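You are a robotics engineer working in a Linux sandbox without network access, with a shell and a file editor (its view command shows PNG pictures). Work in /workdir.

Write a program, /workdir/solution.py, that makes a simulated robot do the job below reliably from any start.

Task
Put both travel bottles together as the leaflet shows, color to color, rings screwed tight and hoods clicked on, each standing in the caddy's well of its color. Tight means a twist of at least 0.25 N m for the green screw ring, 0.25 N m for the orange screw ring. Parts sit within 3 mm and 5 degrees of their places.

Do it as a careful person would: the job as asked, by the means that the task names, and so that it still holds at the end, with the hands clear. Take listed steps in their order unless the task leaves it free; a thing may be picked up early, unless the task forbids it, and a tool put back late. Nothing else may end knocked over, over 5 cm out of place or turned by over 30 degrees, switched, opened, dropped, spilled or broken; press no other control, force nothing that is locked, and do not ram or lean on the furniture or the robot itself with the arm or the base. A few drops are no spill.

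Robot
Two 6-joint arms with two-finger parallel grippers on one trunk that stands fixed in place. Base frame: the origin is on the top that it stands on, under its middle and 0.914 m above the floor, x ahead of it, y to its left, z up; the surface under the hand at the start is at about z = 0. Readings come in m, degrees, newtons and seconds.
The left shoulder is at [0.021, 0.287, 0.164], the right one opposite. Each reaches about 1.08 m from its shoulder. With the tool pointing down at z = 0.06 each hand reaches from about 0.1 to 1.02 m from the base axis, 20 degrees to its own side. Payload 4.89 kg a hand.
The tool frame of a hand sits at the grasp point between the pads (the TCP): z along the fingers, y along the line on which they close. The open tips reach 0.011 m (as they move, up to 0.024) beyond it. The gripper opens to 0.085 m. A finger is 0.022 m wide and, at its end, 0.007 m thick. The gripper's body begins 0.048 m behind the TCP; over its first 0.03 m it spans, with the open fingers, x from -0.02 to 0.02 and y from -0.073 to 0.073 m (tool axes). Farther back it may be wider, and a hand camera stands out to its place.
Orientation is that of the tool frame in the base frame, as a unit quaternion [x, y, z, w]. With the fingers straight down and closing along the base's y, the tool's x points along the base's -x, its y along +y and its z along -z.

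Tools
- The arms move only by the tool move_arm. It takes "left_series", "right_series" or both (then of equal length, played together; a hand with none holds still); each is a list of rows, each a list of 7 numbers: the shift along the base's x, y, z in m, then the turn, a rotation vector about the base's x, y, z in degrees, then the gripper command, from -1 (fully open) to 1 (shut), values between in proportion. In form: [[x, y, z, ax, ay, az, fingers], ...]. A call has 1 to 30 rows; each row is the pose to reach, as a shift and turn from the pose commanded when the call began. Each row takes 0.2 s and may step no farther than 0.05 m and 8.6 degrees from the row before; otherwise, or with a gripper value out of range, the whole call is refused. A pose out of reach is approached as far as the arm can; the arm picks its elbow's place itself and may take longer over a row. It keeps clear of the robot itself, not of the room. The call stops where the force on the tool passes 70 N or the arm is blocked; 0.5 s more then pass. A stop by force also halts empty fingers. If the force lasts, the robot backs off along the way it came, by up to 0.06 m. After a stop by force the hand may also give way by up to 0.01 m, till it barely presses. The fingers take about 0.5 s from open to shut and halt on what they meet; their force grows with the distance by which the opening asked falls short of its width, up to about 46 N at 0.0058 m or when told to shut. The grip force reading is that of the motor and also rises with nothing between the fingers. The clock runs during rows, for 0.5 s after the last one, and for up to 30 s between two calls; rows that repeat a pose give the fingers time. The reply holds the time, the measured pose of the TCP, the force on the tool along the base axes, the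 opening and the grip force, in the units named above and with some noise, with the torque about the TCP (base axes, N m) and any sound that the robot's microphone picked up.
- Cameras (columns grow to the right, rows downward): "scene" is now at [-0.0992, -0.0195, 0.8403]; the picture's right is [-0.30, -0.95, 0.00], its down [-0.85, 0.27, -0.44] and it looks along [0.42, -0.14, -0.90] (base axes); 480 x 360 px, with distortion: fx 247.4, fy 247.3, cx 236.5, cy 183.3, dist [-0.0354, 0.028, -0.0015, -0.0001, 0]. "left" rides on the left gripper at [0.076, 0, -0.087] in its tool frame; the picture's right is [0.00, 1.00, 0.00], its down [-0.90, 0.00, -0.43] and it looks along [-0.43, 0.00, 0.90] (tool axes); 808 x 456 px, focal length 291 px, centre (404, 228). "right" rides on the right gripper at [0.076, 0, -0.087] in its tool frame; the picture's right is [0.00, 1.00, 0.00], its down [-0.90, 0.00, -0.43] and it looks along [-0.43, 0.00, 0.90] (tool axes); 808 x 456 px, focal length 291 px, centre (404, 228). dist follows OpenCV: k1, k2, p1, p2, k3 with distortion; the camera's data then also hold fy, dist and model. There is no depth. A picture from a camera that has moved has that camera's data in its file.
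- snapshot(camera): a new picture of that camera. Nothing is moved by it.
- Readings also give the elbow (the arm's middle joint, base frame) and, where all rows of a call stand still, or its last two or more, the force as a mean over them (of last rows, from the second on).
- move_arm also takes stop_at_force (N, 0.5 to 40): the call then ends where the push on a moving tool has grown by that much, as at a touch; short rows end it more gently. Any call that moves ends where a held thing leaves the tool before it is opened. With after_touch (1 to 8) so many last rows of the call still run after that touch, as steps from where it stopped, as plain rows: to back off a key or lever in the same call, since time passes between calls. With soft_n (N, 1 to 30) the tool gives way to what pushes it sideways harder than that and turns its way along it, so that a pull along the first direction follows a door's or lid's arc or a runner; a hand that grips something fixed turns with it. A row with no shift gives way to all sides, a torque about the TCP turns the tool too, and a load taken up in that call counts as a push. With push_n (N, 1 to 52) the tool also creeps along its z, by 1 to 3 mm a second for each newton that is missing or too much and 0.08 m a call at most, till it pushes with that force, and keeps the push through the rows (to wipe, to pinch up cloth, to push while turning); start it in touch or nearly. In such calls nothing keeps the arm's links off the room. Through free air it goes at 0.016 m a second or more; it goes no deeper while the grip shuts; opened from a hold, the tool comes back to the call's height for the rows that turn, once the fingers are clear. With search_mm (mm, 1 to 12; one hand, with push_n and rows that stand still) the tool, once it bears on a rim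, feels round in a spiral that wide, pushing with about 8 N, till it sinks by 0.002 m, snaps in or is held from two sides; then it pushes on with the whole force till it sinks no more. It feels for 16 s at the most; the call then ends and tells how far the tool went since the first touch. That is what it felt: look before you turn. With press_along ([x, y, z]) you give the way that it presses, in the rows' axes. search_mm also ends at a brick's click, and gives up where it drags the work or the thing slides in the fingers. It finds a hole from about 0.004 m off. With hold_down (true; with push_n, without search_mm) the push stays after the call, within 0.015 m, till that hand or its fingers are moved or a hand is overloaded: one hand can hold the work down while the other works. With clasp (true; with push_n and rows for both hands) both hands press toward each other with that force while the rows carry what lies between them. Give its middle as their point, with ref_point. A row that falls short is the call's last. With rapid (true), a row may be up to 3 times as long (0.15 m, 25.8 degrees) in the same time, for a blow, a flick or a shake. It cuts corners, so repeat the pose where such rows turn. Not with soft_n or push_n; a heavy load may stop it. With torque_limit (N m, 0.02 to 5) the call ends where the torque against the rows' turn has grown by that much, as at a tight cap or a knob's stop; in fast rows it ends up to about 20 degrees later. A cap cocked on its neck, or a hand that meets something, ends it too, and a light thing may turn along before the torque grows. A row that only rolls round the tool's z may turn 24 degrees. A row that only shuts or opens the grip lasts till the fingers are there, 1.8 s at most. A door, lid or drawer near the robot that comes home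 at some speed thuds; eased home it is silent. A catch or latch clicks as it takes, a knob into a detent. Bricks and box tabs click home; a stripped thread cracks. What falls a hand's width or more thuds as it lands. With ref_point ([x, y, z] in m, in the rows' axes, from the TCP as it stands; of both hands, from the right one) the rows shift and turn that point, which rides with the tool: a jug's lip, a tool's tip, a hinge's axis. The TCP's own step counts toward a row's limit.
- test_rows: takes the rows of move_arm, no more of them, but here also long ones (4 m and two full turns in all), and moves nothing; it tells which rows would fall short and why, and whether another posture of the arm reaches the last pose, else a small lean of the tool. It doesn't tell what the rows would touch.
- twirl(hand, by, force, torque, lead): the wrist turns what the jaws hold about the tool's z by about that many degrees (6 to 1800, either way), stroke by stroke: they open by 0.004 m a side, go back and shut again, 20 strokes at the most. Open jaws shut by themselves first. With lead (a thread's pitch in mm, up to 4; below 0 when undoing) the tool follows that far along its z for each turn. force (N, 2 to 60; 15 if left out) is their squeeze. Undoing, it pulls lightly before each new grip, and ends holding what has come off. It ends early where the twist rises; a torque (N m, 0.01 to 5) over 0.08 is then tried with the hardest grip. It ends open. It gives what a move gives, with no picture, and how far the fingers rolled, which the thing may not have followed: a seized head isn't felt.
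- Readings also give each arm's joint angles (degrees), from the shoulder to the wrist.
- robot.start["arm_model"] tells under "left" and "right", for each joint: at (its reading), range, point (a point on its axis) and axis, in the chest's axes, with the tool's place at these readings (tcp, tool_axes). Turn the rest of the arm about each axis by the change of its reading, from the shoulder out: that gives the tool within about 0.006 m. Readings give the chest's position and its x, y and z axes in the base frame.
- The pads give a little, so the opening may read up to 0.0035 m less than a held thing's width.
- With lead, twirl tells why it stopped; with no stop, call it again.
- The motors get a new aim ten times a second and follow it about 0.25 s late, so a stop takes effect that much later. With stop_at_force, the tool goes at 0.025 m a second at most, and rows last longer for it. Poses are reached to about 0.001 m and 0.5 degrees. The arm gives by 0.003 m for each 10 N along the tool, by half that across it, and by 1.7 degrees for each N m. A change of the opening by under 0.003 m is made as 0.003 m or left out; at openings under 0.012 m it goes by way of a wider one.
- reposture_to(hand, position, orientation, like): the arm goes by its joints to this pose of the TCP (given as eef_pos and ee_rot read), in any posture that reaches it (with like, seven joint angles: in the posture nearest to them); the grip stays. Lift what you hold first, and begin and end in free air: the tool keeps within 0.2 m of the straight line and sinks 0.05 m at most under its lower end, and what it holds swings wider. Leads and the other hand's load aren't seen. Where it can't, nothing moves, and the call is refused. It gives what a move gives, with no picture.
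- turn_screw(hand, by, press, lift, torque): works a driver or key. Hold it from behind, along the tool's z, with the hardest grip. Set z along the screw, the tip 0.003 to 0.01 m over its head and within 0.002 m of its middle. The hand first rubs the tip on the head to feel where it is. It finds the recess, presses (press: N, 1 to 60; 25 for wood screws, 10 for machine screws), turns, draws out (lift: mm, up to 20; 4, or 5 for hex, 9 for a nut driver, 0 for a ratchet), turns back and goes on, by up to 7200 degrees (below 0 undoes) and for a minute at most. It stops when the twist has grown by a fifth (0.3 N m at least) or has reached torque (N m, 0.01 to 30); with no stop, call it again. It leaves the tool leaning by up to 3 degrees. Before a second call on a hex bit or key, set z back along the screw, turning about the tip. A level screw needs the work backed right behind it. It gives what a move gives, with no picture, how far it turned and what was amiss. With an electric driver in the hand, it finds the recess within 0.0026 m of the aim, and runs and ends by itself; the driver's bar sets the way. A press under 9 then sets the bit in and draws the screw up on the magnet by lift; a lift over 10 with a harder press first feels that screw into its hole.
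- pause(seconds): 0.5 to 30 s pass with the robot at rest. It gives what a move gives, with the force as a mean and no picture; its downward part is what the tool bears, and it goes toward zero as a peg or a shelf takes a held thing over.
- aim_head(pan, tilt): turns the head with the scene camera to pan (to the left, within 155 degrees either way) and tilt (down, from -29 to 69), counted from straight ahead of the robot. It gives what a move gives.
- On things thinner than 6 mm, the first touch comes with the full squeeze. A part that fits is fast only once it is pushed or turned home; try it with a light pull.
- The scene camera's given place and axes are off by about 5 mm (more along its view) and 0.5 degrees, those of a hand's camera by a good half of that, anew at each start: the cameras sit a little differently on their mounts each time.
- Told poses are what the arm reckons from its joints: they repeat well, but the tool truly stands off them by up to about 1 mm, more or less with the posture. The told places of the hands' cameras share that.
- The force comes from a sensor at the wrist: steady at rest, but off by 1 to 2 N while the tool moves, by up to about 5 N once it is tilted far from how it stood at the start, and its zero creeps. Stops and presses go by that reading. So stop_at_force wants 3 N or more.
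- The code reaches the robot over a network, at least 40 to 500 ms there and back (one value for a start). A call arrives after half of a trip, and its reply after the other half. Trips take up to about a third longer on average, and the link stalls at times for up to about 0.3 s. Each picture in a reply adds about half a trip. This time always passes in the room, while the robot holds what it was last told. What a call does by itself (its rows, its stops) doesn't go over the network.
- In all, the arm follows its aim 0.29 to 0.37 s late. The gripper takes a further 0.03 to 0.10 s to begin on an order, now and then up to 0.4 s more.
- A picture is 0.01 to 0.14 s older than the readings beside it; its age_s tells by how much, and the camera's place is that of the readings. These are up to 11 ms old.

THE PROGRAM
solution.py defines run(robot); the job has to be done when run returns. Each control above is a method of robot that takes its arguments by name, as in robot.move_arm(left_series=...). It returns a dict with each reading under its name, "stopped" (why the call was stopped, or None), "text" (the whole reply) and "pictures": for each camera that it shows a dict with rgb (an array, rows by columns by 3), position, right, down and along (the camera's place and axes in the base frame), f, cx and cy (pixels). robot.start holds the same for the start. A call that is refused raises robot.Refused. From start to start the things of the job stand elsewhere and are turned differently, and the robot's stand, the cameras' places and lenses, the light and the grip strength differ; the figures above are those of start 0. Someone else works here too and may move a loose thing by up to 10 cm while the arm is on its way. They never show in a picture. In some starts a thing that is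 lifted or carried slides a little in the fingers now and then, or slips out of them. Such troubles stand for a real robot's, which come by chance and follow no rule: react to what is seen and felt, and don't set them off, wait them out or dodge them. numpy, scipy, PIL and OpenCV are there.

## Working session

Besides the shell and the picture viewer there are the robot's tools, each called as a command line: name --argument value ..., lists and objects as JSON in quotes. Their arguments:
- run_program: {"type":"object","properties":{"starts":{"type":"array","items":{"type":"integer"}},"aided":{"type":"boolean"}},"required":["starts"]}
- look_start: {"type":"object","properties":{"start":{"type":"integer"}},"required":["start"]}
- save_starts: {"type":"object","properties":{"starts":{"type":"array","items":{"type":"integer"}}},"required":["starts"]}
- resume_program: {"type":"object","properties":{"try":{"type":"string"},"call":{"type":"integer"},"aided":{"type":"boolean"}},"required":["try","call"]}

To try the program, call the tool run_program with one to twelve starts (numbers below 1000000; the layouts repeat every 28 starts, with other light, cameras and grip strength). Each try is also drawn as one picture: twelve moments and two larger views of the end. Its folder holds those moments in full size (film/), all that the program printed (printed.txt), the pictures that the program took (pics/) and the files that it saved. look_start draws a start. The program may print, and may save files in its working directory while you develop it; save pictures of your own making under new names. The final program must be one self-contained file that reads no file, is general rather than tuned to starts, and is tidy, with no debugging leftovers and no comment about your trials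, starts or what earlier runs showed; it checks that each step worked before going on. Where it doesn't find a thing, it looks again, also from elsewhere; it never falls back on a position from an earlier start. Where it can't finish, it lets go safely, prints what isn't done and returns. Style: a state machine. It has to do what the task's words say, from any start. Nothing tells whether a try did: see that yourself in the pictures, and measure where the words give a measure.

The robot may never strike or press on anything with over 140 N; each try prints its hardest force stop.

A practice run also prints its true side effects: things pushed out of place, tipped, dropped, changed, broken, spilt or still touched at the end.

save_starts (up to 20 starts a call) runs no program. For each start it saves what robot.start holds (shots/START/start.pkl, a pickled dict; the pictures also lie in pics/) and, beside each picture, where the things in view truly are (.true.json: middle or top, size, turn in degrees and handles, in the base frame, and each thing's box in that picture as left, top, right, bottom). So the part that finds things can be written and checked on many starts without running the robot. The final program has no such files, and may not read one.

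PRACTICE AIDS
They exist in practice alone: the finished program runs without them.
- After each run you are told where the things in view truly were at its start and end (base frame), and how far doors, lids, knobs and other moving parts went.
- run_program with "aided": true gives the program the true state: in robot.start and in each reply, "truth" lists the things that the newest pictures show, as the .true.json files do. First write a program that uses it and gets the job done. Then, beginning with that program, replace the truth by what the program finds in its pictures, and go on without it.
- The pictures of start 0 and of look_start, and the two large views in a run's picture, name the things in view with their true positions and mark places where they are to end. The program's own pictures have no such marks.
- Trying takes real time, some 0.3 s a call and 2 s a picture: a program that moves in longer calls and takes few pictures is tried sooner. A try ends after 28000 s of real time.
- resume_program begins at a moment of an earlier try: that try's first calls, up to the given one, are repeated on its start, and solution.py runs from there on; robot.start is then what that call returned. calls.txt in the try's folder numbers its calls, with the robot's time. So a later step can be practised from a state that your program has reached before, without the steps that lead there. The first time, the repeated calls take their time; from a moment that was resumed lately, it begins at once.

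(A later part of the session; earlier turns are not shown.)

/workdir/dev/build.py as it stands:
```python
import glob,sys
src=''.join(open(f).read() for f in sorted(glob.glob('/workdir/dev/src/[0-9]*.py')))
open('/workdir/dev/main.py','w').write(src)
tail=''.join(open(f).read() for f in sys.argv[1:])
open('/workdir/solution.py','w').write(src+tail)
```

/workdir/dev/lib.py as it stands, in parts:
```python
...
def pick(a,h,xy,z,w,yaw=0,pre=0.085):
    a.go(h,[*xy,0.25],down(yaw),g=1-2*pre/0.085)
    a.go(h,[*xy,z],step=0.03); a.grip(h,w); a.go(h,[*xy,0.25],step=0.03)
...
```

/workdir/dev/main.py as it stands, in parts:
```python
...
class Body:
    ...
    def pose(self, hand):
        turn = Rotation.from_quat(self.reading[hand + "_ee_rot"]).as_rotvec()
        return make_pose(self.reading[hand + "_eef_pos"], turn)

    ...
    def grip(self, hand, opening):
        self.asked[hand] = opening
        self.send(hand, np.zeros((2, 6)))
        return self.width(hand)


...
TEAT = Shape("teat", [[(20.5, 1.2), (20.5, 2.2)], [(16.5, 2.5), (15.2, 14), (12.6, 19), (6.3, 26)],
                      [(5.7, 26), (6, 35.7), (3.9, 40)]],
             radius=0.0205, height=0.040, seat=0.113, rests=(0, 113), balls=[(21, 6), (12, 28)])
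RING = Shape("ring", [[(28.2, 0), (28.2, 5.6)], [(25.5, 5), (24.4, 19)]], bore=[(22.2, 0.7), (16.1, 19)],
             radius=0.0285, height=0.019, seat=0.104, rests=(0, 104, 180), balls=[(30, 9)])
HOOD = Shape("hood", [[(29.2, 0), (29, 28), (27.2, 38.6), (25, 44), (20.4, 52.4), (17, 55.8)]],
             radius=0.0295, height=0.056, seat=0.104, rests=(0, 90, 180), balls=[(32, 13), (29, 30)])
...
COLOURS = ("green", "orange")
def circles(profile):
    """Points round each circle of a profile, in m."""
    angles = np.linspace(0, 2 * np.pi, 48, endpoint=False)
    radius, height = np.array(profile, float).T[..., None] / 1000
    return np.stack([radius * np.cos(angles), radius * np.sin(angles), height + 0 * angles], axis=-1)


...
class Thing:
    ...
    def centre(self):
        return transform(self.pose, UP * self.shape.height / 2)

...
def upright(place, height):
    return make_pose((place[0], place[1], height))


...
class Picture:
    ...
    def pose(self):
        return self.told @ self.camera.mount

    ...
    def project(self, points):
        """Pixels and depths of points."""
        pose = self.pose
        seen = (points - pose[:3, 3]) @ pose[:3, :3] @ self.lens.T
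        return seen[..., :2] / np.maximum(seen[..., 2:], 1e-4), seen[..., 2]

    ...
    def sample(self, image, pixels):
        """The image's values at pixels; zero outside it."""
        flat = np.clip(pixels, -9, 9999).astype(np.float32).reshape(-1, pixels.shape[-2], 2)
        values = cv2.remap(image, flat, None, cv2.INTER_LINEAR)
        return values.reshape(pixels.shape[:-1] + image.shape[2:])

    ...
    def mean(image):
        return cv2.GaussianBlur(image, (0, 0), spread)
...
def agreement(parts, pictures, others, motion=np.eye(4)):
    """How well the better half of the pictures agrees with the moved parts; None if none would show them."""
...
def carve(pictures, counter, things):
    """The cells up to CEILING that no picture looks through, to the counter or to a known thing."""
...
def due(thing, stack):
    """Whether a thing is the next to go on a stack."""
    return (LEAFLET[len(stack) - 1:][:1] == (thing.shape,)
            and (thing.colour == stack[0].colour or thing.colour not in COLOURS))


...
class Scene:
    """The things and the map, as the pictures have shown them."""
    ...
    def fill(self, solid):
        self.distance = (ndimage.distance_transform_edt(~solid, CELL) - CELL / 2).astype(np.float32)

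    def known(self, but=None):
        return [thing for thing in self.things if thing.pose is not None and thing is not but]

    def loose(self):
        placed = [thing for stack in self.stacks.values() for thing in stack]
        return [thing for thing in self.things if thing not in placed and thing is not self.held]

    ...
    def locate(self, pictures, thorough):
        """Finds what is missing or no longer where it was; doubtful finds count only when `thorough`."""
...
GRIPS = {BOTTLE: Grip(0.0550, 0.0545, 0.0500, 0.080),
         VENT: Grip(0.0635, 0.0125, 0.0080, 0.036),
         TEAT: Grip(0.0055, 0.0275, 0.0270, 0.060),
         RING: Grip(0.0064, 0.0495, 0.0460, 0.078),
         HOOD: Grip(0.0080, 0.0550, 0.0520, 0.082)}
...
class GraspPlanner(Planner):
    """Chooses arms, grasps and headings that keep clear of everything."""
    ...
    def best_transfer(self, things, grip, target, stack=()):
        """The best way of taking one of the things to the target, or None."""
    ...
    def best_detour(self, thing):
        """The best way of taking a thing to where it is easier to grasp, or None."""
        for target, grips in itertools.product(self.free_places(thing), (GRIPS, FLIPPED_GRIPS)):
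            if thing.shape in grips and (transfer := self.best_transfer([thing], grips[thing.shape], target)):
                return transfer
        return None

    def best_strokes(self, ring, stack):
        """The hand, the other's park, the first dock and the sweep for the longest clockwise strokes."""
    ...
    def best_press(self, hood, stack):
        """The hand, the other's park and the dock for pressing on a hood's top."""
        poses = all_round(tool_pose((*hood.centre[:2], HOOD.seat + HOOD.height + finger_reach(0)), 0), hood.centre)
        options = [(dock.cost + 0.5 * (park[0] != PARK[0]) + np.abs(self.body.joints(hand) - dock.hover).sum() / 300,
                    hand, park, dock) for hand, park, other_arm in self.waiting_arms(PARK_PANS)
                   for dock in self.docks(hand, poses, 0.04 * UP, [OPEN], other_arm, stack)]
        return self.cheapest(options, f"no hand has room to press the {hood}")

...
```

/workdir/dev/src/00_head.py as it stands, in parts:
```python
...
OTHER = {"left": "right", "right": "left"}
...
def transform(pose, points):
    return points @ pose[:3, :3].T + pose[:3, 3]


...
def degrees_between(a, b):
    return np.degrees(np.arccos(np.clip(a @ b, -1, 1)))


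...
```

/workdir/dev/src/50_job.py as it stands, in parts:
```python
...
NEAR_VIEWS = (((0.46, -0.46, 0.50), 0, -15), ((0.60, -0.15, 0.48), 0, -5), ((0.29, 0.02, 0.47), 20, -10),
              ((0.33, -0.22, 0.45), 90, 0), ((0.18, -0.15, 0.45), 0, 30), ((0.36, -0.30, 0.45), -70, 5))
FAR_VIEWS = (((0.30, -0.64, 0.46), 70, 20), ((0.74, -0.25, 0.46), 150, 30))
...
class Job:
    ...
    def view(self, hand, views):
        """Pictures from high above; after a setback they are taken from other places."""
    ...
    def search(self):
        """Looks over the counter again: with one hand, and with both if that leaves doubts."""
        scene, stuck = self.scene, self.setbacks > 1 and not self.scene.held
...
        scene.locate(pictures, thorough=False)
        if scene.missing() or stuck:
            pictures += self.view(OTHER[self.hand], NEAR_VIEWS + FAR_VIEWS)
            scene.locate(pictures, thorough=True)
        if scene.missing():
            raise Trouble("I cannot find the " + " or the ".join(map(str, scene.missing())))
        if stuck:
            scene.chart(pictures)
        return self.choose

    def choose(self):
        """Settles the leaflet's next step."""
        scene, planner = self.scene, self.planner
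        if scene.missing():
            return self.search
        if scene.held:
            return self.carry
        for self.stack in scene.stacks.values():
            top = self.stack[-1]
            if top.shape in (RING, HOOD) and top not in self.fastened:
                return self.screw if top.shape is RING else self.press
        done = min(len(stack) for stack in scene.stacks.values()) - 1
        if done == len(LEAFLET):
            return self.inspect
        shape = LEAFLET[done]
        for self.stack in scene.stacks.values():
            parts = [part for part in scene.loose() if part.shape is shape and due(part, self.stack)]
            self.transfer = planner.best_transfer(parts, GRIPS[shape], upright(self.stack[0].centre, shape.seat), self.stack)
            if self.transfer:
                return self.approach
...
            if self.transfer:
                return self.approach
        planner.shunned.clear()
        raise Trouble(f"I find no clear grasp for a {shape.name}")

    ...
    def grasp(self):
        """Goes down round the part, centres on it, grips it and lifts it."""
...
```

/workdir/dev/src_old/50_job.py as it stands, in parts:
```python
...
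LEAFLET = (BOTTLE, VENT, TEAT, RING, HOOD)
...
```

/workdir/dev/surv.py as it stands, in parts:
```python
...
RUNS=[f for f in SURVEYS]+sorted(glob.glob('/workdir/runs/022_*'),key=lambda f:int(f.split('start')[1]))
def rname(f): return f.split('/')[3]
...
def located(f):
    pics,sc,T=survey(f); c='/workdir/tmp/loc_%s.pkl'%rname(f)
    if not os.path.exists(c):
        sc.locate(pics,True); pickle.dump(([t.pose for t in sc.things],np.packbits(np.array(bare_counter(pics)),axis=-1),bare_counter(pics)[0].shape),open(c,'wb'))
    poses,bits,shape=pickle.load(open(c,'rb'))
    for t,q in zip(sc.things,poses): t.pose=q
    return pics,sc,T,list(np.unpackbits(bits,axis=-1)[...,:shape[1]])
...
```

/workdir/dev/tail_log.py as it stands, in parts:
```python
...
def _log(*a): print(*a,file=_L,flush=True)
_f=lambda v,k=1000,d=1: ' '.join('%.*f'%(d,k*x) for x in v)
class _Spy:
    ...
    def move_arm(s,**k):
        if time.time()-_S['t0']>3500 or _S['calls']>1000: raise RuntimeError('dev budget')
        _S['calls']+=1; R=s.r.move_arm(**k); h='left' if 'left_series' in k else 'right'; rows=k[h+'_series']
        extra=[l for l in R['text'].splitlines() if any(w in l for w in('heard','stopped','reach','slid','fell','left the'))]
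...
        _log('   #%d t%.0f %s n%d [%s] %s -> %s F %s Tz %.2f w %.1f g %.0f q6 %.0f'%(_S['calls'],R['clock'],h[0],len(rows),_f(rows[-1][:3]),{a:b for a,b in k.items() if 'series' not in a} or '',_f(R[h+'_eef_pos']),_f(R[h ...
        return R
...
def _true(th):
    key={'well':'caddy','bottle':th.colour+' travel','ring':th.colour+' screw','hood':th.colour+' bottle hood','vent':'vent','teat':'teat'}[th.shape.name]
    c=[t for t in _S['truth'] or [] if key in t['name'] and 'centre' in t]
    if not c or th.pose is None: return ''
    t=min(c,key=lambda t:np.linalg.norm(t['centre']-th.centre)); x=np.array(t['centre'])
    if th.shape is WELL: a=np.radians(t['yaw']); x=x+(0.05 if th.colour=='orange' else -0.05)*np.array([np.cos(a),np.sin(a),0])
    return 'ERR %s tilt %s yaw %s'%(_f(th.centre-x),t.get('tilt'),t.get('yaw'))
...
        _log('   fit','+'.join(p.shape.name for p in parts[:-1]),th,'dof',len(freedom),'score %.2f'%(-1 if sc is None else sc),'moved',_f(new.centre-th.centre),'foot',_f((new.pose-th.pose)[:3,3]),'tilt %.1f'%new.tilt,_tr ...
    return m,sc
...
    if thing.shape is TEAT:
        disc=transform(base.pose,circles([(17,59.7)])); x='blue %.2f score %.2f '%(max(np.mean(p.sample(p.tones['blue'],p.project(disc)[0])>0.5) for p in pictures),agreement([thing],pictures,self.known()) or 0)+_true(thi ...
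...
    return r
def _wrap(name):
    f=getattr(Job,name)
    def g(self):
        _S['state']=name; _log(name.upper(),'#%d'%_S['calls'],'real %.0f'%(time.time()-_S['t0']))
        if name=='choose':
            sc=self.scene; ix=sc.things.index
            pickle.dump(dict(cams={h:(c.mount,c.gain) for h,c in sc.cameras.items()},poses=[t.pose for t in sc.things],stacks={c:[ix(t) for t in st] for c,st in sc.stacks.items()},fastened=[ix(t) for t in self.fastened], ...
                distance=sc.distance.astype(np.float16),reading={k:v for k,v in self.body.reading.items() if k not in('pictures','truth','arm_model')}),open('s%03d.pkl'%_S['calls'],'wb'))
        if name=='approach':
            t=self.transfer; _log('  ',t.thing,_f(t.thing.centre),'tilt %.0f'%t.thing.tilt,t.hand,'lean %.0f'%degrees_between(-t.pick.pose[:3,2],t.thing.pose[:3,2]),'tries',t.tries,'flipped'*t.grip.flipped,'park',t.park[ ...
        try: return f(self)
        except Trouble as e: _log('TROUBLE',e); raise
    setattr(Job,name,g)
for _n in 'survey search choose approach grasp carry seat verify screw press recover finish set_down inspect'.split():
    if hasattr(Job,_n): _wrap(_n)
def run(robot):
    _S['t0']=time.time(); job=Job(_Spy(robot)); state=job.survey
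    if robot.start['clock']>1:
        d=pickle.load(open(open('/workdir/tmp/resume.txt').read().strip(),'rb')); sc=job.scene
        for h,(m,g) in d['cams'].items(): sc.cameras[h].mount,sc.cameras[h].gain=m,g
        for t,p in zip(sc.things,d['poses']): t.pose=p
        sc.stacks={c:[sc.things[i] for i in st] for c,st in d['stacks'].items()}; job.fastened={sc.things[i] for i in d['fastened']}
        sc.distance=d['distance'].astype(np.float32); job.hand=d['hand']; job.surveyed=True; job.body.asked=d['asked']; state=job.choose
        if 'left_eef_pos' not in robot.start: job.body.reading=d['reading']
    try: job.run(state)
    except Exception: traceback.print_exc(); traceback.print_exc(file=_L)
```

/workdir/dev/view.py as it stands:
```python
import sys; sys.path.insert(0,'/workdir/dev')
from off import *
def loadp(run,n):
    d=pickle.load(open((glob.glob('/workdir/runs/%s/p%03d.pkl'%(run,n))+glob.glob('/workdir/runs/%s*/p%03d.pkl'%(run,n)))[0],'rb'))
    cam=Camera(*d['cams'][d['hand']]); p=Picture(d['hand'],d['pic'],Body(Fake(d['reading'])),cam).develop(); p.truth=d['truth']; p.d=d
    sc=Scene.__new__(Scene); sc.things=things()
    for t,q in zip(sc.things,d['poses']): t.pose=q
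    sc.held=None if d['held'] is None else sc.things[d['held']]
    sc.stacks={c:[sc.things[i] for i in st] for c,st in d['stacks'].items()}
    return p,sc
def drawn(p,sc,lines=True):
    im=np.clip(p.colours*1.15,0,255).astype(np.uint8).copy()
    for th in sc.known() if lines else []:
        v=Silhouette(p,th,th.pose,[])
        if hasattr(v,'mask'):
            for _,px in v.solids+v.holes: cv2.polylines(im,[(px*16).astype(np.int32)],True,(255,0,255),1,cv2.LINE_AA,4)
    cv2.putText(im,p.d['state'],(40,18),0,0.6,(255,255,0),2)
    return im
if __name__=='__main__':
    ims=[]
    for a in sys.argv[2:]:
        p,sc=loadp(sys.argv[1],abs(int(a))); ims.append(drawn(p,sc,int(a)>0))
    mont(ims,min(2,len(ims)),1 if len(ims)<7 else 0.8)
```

```bash
cd /workdir && python3 - <<'E'
p='dev/src/50_job.py'; s=open(p).read()
s=s.replace('''        pictures = self.view(self.hand, NEAR_VIEWS + FAR_VIEWS)
        scene.locate(pictures, thorough=False)''','''        pictures = self.view(OTHER.get(scene.holder, self.hand), NEAR_VIEWS + FAR_VIEWS)
        scene.locate(pictures, thorough=False)''')
s=s.replace('''        for part in scene.loose():
            self.transfer = part.shape is shape and planner.best_detour(part)
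''','''        for part in (part for part in scene.loose() if part.shape is shape):
            self.transfer = planner.best_detour(part)
''')
open(p,'w').write(s)
p='dev/tail_log.py'; s=open(p).read()
a=s.index('_refit=Scene.refit'); b=s.index('def _wrap(')
s=s[:a]+'''_match=Scene.match
def _smatch(self,parts,pictures,freedom,**o):
    m,sc=_match(self,parts,pictures,freedom,**o)
    if len(pictures)<2:
        th=parts[-1]; new=Thing(th.shape,th.colour,m@th.pose)
        _log('   fit','+'.join(p.shape.name for p in parts[:-1]),th,'dof',len(freedom),'score %.2f'%(-1 if sc is None else sc),'moved',_f(new.centre-th.centre),'foot',_f((new.pose-th.pose)[:3,3]),'tilt %.1f'%new.tilt,_true(new))
    return m,sc
Scene.match=_smatch
_sits=Scene.sits
def _ssits(self,thing,base,pictures):
    r=_sits(self,thing,base,pictures); x=''
    if thing.shape is TEAT:
        disc=transform(base.pose,circles([(17,59.7)])); x='blue %.2f score %.2f '%(max(np.mean(p.sample(p.tones['blue'],p.project(disc)[0])>0.5) for p in pictures),agreement([thing],pictures,self.known()) or 0)+_true(thing)
    _log('   sits',thing,r,x); return r
Scene.sits=_ssits
_search=search
def search(thing,pictures,others,hunches=None):
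    r=_search(thing,pictures,others,hunches)
    if _S['state']!='survey' or r[0]<0.8: _log('   search',thing,'H' if hunches is not None else '','%.2f'%r[0],'' if r[1] is None else _f(Thing(thing.shape,'',r[1]).centre)+' tilt %.0f'%Thing(thing.shape,'',r[1]).tilt)
    return r
'''+s[b:]
s=s.replace("'lean %.0f'%np.degrees(np.arctan2(t.grasp[0,2],-t.grasp[2,2]))","'lean %.0f'%degrees_between(-t.pick.pose[:3,2],t.thing.pose[:3,2]),'tries',t.tries,'flipped'*t.grip.flipped")
s=s.replace("'survey search choose approach grasp carry seat verify screw press recover give_up finish set_aside inspect'","'survey search choose approach grasp carry seat verify screw press recover finish set_down inspect'")
s=s.replace("job.hand=d['hand'];","job.hand=d['hand']; job.surveyed=True;")
s=s.replace(">2000 or _S['calls']>800",">3500 or _S['calls']>1000")
s=s.replace("""        _log('   #%d t%.0f""","""        extra=[l[:170] for l in extra]
        _log('   #%d t%.0f""")
open(p,'w').write(s)
E
python3 dev/build.py dev/tail_log.py; cat > tmp/t15.py <<'E'
import sys; sys.path.insert(0,'/workdir/dev')
from surv import *
def charted(f):
    pics,sc,T,bare=located(f); sc.fill(carve(pics,bare,sc.known())); return sc
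if __name__=='__main__':
  for f in RUNS[int(sys.argv[1])::2]:
    sc=charted(f); pl=GraspPlanner(sc.body,sc); out=[]; t0=time.time()
    for shape in LEAFLET:
        for c in COLOURS:
            st=sc.stacks[c]; tgt=upright(st[0].centre,shape.seat)
            c_=[t for t in sc.loose() if due(t,st)]
            o=pl.best_transfer(c_,GRIPS[shape],tgt,st)
            if o is None: out.append('NONE%s'%c_[0].centre[:2].round(2)); th=c_[0]
            else: th=o.thing; out.append('%s%d%s:%.1f'%(o.hand[0],round(degrees_between(-o.pick.pose[:3,2],th.pose[:3,2])),'' if o.park[0]==-18 else 'p%d'%o.park[0],o.cost))
            th.pose=tgt; st.append(th)
            if shape is RING: r=pl.best_strokes(th,st); out.append('S%d'%r[3])
            if shape is HOOD: r=pl.best_press(th,st)
    print(rname(f)[4:],'%.0fs'%(time.time()-t0),' '.join(out),flush=True)
E
(OMP_NUM_THREADS=1 timeout 570 python3 tmp/t15.py 0 > tmp/a.txt 2>&1 & OMP_NUM_THREADS=1 timeout 570 python3 tmp/t15.py 1 > tmp/b.txt 2>&1; wait; cat tmp/a.txt tmp/b.txt | tail -40)
```

```text
start0 16s NONE[ 0.17 -0.49] r0:0.5 r15:1.0 r30:5.0 r0:0.6 l15:1.6 r15:1.6 S170 r0:0.7 S170 r15:1.3 l15:1.1
start3 13s l0:0.5 r0:0.5 l0:0.7 r0:0.6 r0:0.5 l15:1.0 l0:0.6 S170 r0:0.5 S169 r30:2.4 r45:3.3
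start5 8s r15:1.3 r0:0.6 l0:0.4 r15:1.1 r15:1.1 l30:2.6 r30:2.3 S170 l0:0.9 S170 r15:1.5 r0:0.6
start7 9s r0:0.5 r0:0.5 r0:0.5 r15:1.1 l30:2.4 r30:2.5 r30:2.3 S170 l0:0.5 S170 r15:1.2 r0:0.7
start11 11s r0:0.5 l0:0.7 l0:0.4 r15:1.3 r0:0.5 l15:1.2 l0:0.5 S169 l15:1.4 S169 r15:1.6 l15:1.1
start21 36s r0:0.7 l60:5.6 r0:0.4 l15:1.3 r15:1.0 l30:2.2 r0:0.6 S170 NONE[0.18 0.5 ] S170 l0:0.7 l0:0.8
start26 11s r0:0.6 l0:0.8 r0:0.4 l0:0.4 r0:0.6 l15:1.4 r0:0.7 S169 l0:0.8 S170 r30:2.2 l0:0.7
Traceback (most recent call last):
  File "/workdir/tmp/t15.py", line 16, in <module>
    if shape is RING: r=pl.best_strokes(th,st); out.append('S%d'%r[3])
                        ~~~~~~~~~~~~~~~^^^^^^^
  File "/workdir/dev/main.py", line 1384, in best_strokes
    return self.cheapest(options, f"no hand has room to turn the {ring}")
           ~~~~~~~~~~~~~^^^^^^^^^^^^^^^^^^^^^^^^^^^^^^^^^^^^^^^^^^^^^^^^^
  File "/workdir/dev/main.py", line 1397, in cheapest
    raise Trouble(complaint)
main.Trouble: no hand has room to turn the green ring
Traceback (most recent call last):
  File "/workdir/tmp/t15.py", line 16, in <module>
    if shape is RING: r=pl.best_strokes(th,st); out.append('S%d'%r[3])
                        ~~~~~~~~~~~~~~~^^^^^^^
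  File "/workdir/dev/main.py", line 1384, in best_strokes
    return self.cheapest(options, f"no hand has room to turn the {ring}")
           ~~~~~~~~~~~~~^^^^^^^^^^^^^^^^^^^^^^^^^^^^^^^^^^^^^^^^^^^^^^^^^
  File "/workdir/dev/main.py", line 1397, in cheapest
    raise Trouble(complaint)
main.Trouble: no hand has room to turn the green ring
```

```bash
cd /workdir && wc -l dev/src/*.py && cat dev/src/00_head.py dev/src/10_arm.py
```

```text
   80 dev/src/00_head.py
  240 dev/src/10_arm.py
   83 dev/src/15_parts.py
  112 dev/src/20_picture.py
  107 dev/src/25_map.py
  259 dev/src/30_find.py
   45 dev/src/32_carve.py
  161 dev/src/35_scene.py
  128 dev/src/40_plan.py
  185 dev/src/45_grasp.py
  420 dev/src/50_job.py
 1820 total
"""Assembles two travel bottles in their caddy: bottles, vents, teats, screw rings, hoods.

The hand cameras survey the counter, calibrate themselves on its texture and map what
stands on it. A state machine then takes each part through look, grasp, carry, seat and
check, and goes back to an earlier state whenever a check fails.
"""
import itertools
import re
from collections import Counter
from contextlib import suppress
from dataclasses import dataclass, field

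import cv2
import numpy as np
from scipy import ndimage
from scipy.optimize import least_squares
from scipy.spatial.transform import Rotation

UP = np.array([0.0, 0.0, 1.0])
HANDS = ("left", "right")
OTHER = {"left": "right", "right": "left"}


class Trouble(Exception):
    """A step did not go as planned."""


# ---------------------------------------------------------------- poses (4 x 4 matrices)

def unit(v):
    return v / np.maximum(np.linalg.norm(v, axis=-1, keepdims=True), 1e-12)


def make_pose(position=(0, 0, 0), turn=(0, 0, 0)):
    pose = np.eye(4)
    pose[:3, :3] = Rotation.from_rotvec(turn).as_matrix()
    pose[:3, 3] = position
    return pose


def shifted(pose, shift):
    pose = pose.copy()
    pose[..., :3, 3] += shift
    return pose


def transform(pose, points):
    return points @ pose[:3, :3].T + pose[:3, 3]


def spun(degrees):
    return make_pose(turn=np.radians(degrees) * UP)


def tool_pose(position, yaw, lean=0.0):
    """Fingers down, leaning toward the heading `yaw`; the camera is on the other side."""
    return shifted(spun(yaw) @ make_pose(turn=(0, np.radians(180 - lean), 0)), position)


def between(a, b, step=0.005):
    """Poses along the straight way from a to b."""
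    shift = b[:3, 3] - a[:3, 3]
    turn = Rotation.from_matrix(b[:3, :3] @ a[:3, :3].T).as_rotvec()
    count = int(max(np.linalg.norm(shift) / step, np.linalg.norm(turn) / 0.03)) + 2
    shares = np.linspace(0, 1, count)[:, None]
    poses = shifted(np.tile(a, (count, 1, 1)), shares * shift)
    poses[:, :3, :3] = Rotation.from_rotvec(shares * turn).as_matrix() @ a[:3, :3]
    return poses


def degrees_between(a, b):
    return np.degrees(np.arccos(np.clip(a @ b, -1, 1)))


CELL = 0.006
GRID_ORIGIN = np.array([-0.15, -0.84, 0.0])
GRID_SIZE = (176, 281, 56)
CEILING = 0.28


# ---------------------------------------------------------------- the robot's shape

MIRROR = {"right": np.array([1.0, 1.0, 1.0]), "left": np.array([1.0, -1.0, 1.0])}
SHOULDER = np.array([0.06, -0.42, 0.164])
UPPER_ARM, FOREARM, SIDE_STEP, WRIST, TOOL = 0.425, 0.392, 0.134, 0.1, 0.242
JOINT_MIN = np.array([-165.0, -90, 12, -60, 14, -171])
JOINT_MAX = np.array([165.0, 105, 161, 268, 166, 171])
OPEN = 0.085
CAMERA_MOUNT = make_pose((0.076, 0, -0.087), (0, -0.443, 0)) @ spun(90)


def finger_reach(opening):
    """How far the finger tips stand beyond the TCP."""
    return 0.023 - 0.012 * (opening / OPEN) ** 3


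def arm_frames(hand, joints):
    """Joint centres and axes, and the tool's pose, for rows of six joint angles."""
    q = np.radians(np.atleast_2d(joints)).T[..., None]
    out = np.cos(q[0]) * [1, 0, 0] + np.sin(q[0]) * [0, 1, 0]
    side = np.cross(UP, out)
    bend, pitch = q[1] + q[2], q[1] + q[2] - q[3]
    elbow = SHOULDER + UPPER_ARM * (np.sin(q[1]) * out + np.cos(q[1]) * UP)
    wrist = elbow + FOREARM * (np.sin(bend) * out + np.cos(bend) * UP)
    ahead = np.cos(pitch) * out - np.sin(pitch) * UP
    z = np.cos(q[4]) * side - np.sin(q[4]) * (np.cos(pitch) * UP + np.sin(pitch) * out)
    x = -np.cos(q[5]) * ahead - np.sin(q[5]) * np.cross(z, ahead)
    tcp = wrist + SIDE_STEP * side + WRIST * ahead + TOOL * z
    elbow, wrist, side, ahead, x, z, tcp = (
        v * MIRROR[hand] for v in (elbow, wrist, side, ahead, x, z, tcp))
    tool = np.tile(np.eye(4), (len(tcp), 1, 1))
    tool[:, :3] = np.stack([x, np.cross(z, x), z, tcp], axis=2)
    return elbow, wrist, side, ahead, tool


def forward(hand, joints):
    return arm_frames(hand, joints)[-1]


def inverse(hand, poses):
    """Elbow-up joint angles for tool poses; rows of NaN where they are out of reach."""
    poses = np.reshape(poses, (-1, 4, 4))
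    x, z, tcp = (poses[:, :3, k] * MIRROR[hand] for k in (0, 2, 3))
    centre = tcp - TOOL * z - SHOULDER
    with np.errstate(invalid="ignore", divide="ignore"):
        pan = (np.arctan2(centre[:, 1], centre[:, 0])
               - np.arcsin(SIDE_STEP / np.hypot(centre[:, 0], centre[:, 1])))
        out = np.stack([np.cos(pan), np.sin(pan), 0 * pan], axis=1)
        swing = np.arccos(np.sum(z * np.cross(UP, out), axis=1))
        pitch = np.arctan2(-np.sum(z * out, axis=1), -z[:, 2])
        ahead = np.cos(pitch)[:, None] * out - np.sin(pitch)[:, None] * UP
        wrist = centre - WRIST * ahead
        far, high = np.sum(wrist * out, axis=1), wrist[:, 2]
        bend = np.arccos((far ** 2 + high ** 2 - UPPER_ARM ** 2 - FOREARM ** 2)
                         / (2 * UPPER_ARM * FOREARM))
    lift = np.arctan2(far, high) - np.arctan2(FOREARM * np.sin(bend),
                                              UPPER_ARM + FOREARM * np.cos(bend))
    roll = np.arctan2(-np.sum(x * np.cross(z, ahead), axis=1), -np.sum(x * ahead, axis=1))
    joints = np.degrees(np.stack([pan, lift, bend, lift + bend - pitch, swing, roll], axis=1))
    middle = (JOINT_MIN + JOINT_MAX) / 2
    joints = (joints - middle + 180) % 360 - 180 + middle
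    joints[~np.all((joints > JOINT_MIN) & (joints < JOINT_MAX), axis=1)] = np.nan
    return joints


def hand_balls(opening):
    """Balls (x, y, z, radius) in the tool frame that fill the gripper and its camera."""
    pad, tip = opening / 2, finger_reach(opening)
    finger = [(x, pad + 0.004, tip - back, 0.005) for x in (-0.006, 0.006)
              for back in (0.005, 0.014, 0.023)]
    finger += [(0, pad + 0.005, tip - 0.036, 0.011), (0, pad + 0.015, tip - 0.052, 0.013),
               (0, 0.7 * pad + 0.028, -0.056, 0.016), (0, 0.35 * pad + 0.044, -0.08, 0.016)]
    balls = [(x, sign * y, z, r) for sign in (1, -1) for x, y, z, r in finger]
    balls += [(0, 0, -0.095, 0.038), (0, 0, -0.13, 0.04), (0, 0, -0.162, 0.04),
              (0.05, 0, -0.105, 0.02), (0.08, 0, -0.1, 0.023)]
    return np.array(balls)


# Links from the foot to the flange: radius and number of balls.
LINKS = {"foot": (0.062, 4), "shoulder": (0.06, 5), "upper": (0.05, 10), "elbow": (0.055, 3),
         "fore": (0.039, 11), "wrist1": (0.04, 4), "wrist2": (0.04, 4), "wrist3": (0.04, 3)}
BALL_LINK = np.array([name for name, (_, count) in LINKS.items() for _ in range(count)]
                     + ["hand"] * len(hand_balls(OPEN)))


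def arm_balls(hand, joints, opening):
    """Centres (postures x balls x 3) and radii of the balls that fill an arm."""
    elbow, wrist, side, ahead, tool = arm_frames(hand, joints)
    shoulder = SHOULDER * MIRROR[hand] + 0 * side
    cross, z = wrist + SIDE_STEP * side, tool[:, :3, 2]
    flange = cross + WRIST * ahead
    ends = [(shoulder - 0.15 * UP, shoulder + 0.02 * UP),
            (shoulder + 0.038 * side, shoulder + 0.158 * side),
            (shoulder + 0.138 * side, elbow + 0.138 * side),
            (elbow + 0.027 * side, elbow + 0.147 * side),
            (elbow + 0.007 * side, wrist + 0.007 * side),
            (wrist - 0.013 * side, wrist + 0.127 * side),
            (cross - 0.01 * ahead, cross + 0.11 * ahead),
            (flange - 0.02 * z, flange + 0.06 * z)]
    gripper = hand_balls(opening)
    centres = [np.linspace(a, b, count, axis=1) for (a, b), (_, count) in zip(ends, LINKS.values())]
    centres.append(carried(tool, gripper[:, :3]))
    radii = [radius for radius, count in LINKS.values() for _ in range(count)]
    return np.concatenate(centres, axis=1), np.concatenate([radii, gripper[:, 3]])


def carried(poses, points):
    """Points of the tool frame in the base frame, for each of the tool's poses."""
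    return points @ poses[:, :3, :3].transpose(0, 2, 1) + poses[:, None, :3, 3]


def ball_gaps(centres, radii, others, other_radii):
    """For each ball, the gap to the nearest of the others."""
    squares = ((centres ** 2).sum(-1)[..., None] + (others ** 2).sum(-1)[..., None, :]
               - 2 * centres @ np.swapaxes(others, -1, -2))
    return (np.sqrt(np.maximum(squares, 0)) - other_radii).min(-1) - radii


# The trunk between the arms: its foot, the plate on that, the mast and the head.
TRUNK = np.concatenate([np.linspace(a, b, count) for a, b, count in (
    ((0, 0, 0, 0.05), (0, 0, 0.05, 0.05), 4),
    ((-0.09, 0, 0.095, 0.03), (0.062, 0, 0.095, 0.03), 8),
    ((-0.01, 0, 0.1, 0.028), (-0.155, 0, 0.68, 0.028), 24),
    ((-0.155, 0, 0.72, 0.05), (-0.13, 0, 0.86, 0.08), 3))])


def links(*names):
    return np.isin(BALL_LINK, names)


# The distances that the arms keep from the robot itself.
TRUNK_MARGIN = np.where(links("elbow"), 0.022, 0.015)
OTHER_ARM_MARGIN = np.where(links("foot", "shoulder"), 0.036, 0.06)
OWN_ARM_MARGINS = ((links("hand"), links("foot", "shoulder", "upper", "fore"), 0.033),
                   (links("wrist1", "wrist2", "wrist3"), links("foot", "shoulder", "upper"), 0.04))


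def robot_gap(hand, joints, other_arm):
    """Room to spare between an arm and the rest of the robot, for each posture."""
    centres, radii = arm_balls(hand, joints, OPEN)
    gaps = np.minimum(ball_gaps(centres, radii, TRUNK[:, :3], TRUNK[:, 3]) - TRUNK_MARGIN,
                      ball_gaps(centres, radii, other_arm[:, :3], other_arm[:, 3] + OTHER_ARM_MARGIN))
    own = [ball_gaps(centres[:, a], radii[a], centres[:, b], radii[b]) - margin for a, b, margin in OWN_ARM_MARGINS]
    return np.hstack([gaps[:, ~links("foot")], *own]).min(1)


def standing_arm(hand, joints):
    """The balls (x, y, z, radius) of an arm in one posture."""
    centres, radii = arm_balls(hand, joints, OPEN)
    return np.column_stack([centres[0], radii])


# ---------------------------------------------------------------- moving

class Body:
    """The robot's controls in terms of poses, with its latest readings."""

    def __init__(self, robot):
        self.robot = robot
        self.reading = robot.start
        self.aim = {hand: self.pose(hand) for hand in HANDS}
        self.asked = {hand: OPEN for hand in HANDS}
        self.clicks = 0

    def pose(self, hand):
        turn = Rotation.from_quat(self.reading[hand + "_ee_rot"]).as_rotvec()
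        return make_pose(self.reading[hand + "_eef_pos"], turn)

    def joints(self, hand):
        return np.delete(self.reading[hand + "_joint angles"], 2).astype(float)

    def width(self, hand):
        return self.reading[hand + "_grip_width"]

    def gripping(self, hand):
        return self.reading[hand + "_gripper_force"] > 0.8

    def force(self, hand):
        return np.array(self.reading[hand + "_ft_force"])

    def balls(self, hand):
        return standing_arm(hand, self.joints(hand))

    def snapshot(self, hand):
        return self.robot.snapshot(camera=hand)["pictures"][hand]

    def send(self, hand, rows, **options):
        """Plays rows of shift and turn; tells whether they ran to their end."""
        fingers = float(np.clip(1 - 2 * self.asked[hand] / OPEN, -1, 1))
        series = [[*map(float, row), fingers] for row in rows]
        try:
            self.reading = self.robot.move_arm(**{hand + "_series": series}, **options)
        except self.robot.Refused as refusal:
            raise Trouble(f"the {hand} arm refused a move: {refusal}") from refusal
        self.clicks += bool(re.search(r"heard.*(snap|click)", self.reading["text"]))
        aim = shifted(self.aim[hand], rows[-1][:3])
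        aim[:3, :3] = Rotation.from_rotvec(rows[-1][3:], degrees=True).as_matrix() @ aim[:3, :3]
        now = self.pose(hand)
        error = now[:3, 3] - aim[:3, 3]
        twist = Rotation.from_matrix(now[:3, :3] @ aim[:3, :3].T).magnitude()
        if "out of reach" in self.reading["text"]:
            self.aim[hand] = now
            raise Trouble(f"the {hand} arm fell short of a pose")
        arrived = not self.reading["stopped"]
        if arrived and np.linalg.norm(error) < 0.0025 and twist < 0.02:
            self.aim[hand] = shifted(aim, 0.25 * error)
        else:
            self.aim[hand] = now
        return arrived

    def follow(self, hand, poses, step=0.045, **options):
        """Leads the tool through closely spaced poses; tells whether it came to their end."""
        poses = np.concatenate([self.aim[hand][None], poses])
        while len(poses) > 1:
            start = self.aim[hand]
            turns = Rotation.from_matrix(poses[:, :3, :3] @ start[:3, :3].T).as_rotvec(degrees=True)
            rows = np.hstack([poses[:, :3, 3] - start[:3, 3], turns])
            steps = np.diff(rows[1:], axis=0, prepend=np.zeros((1, 6)))
            effort = np.maximum(np.linalg.norm(steps[:, :3], axis=1) / step,
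                                np.linalg.norm(steps[:, 3:], axis=1) / 8.0).cumsum()
            fits = (effort < 29) & (np.linalg.norm(turns[1:], axis=1) < 165)
            end = len(fits) if fits.all() else int(np.argmin(fits))
            marks = np.linspace(0, effort[end - 1], int(effort[end - 1]) + 2)[1:]
            way = np.vstack([np.zeros(6), rows[1:end + 1]])
            series = np.stack([np.interp(marks, [0, *effort[:end]], column) for column in way.T], axis=1)
            if not self.send(hand, series, **options):
                return False
            poses = poses[end:]
        return True

    def slide(self, hand, goal, **options):
        """Moves the tool straight to a pose."""
        return self.follow(hand, between(self.aim[hand], goal)[1:], **options)

    def grip(self, hand, opening):
        self.asked[hand] = opening
        self.send(hand, np.zeros((2, 6)))
        return self.width(hand)
```

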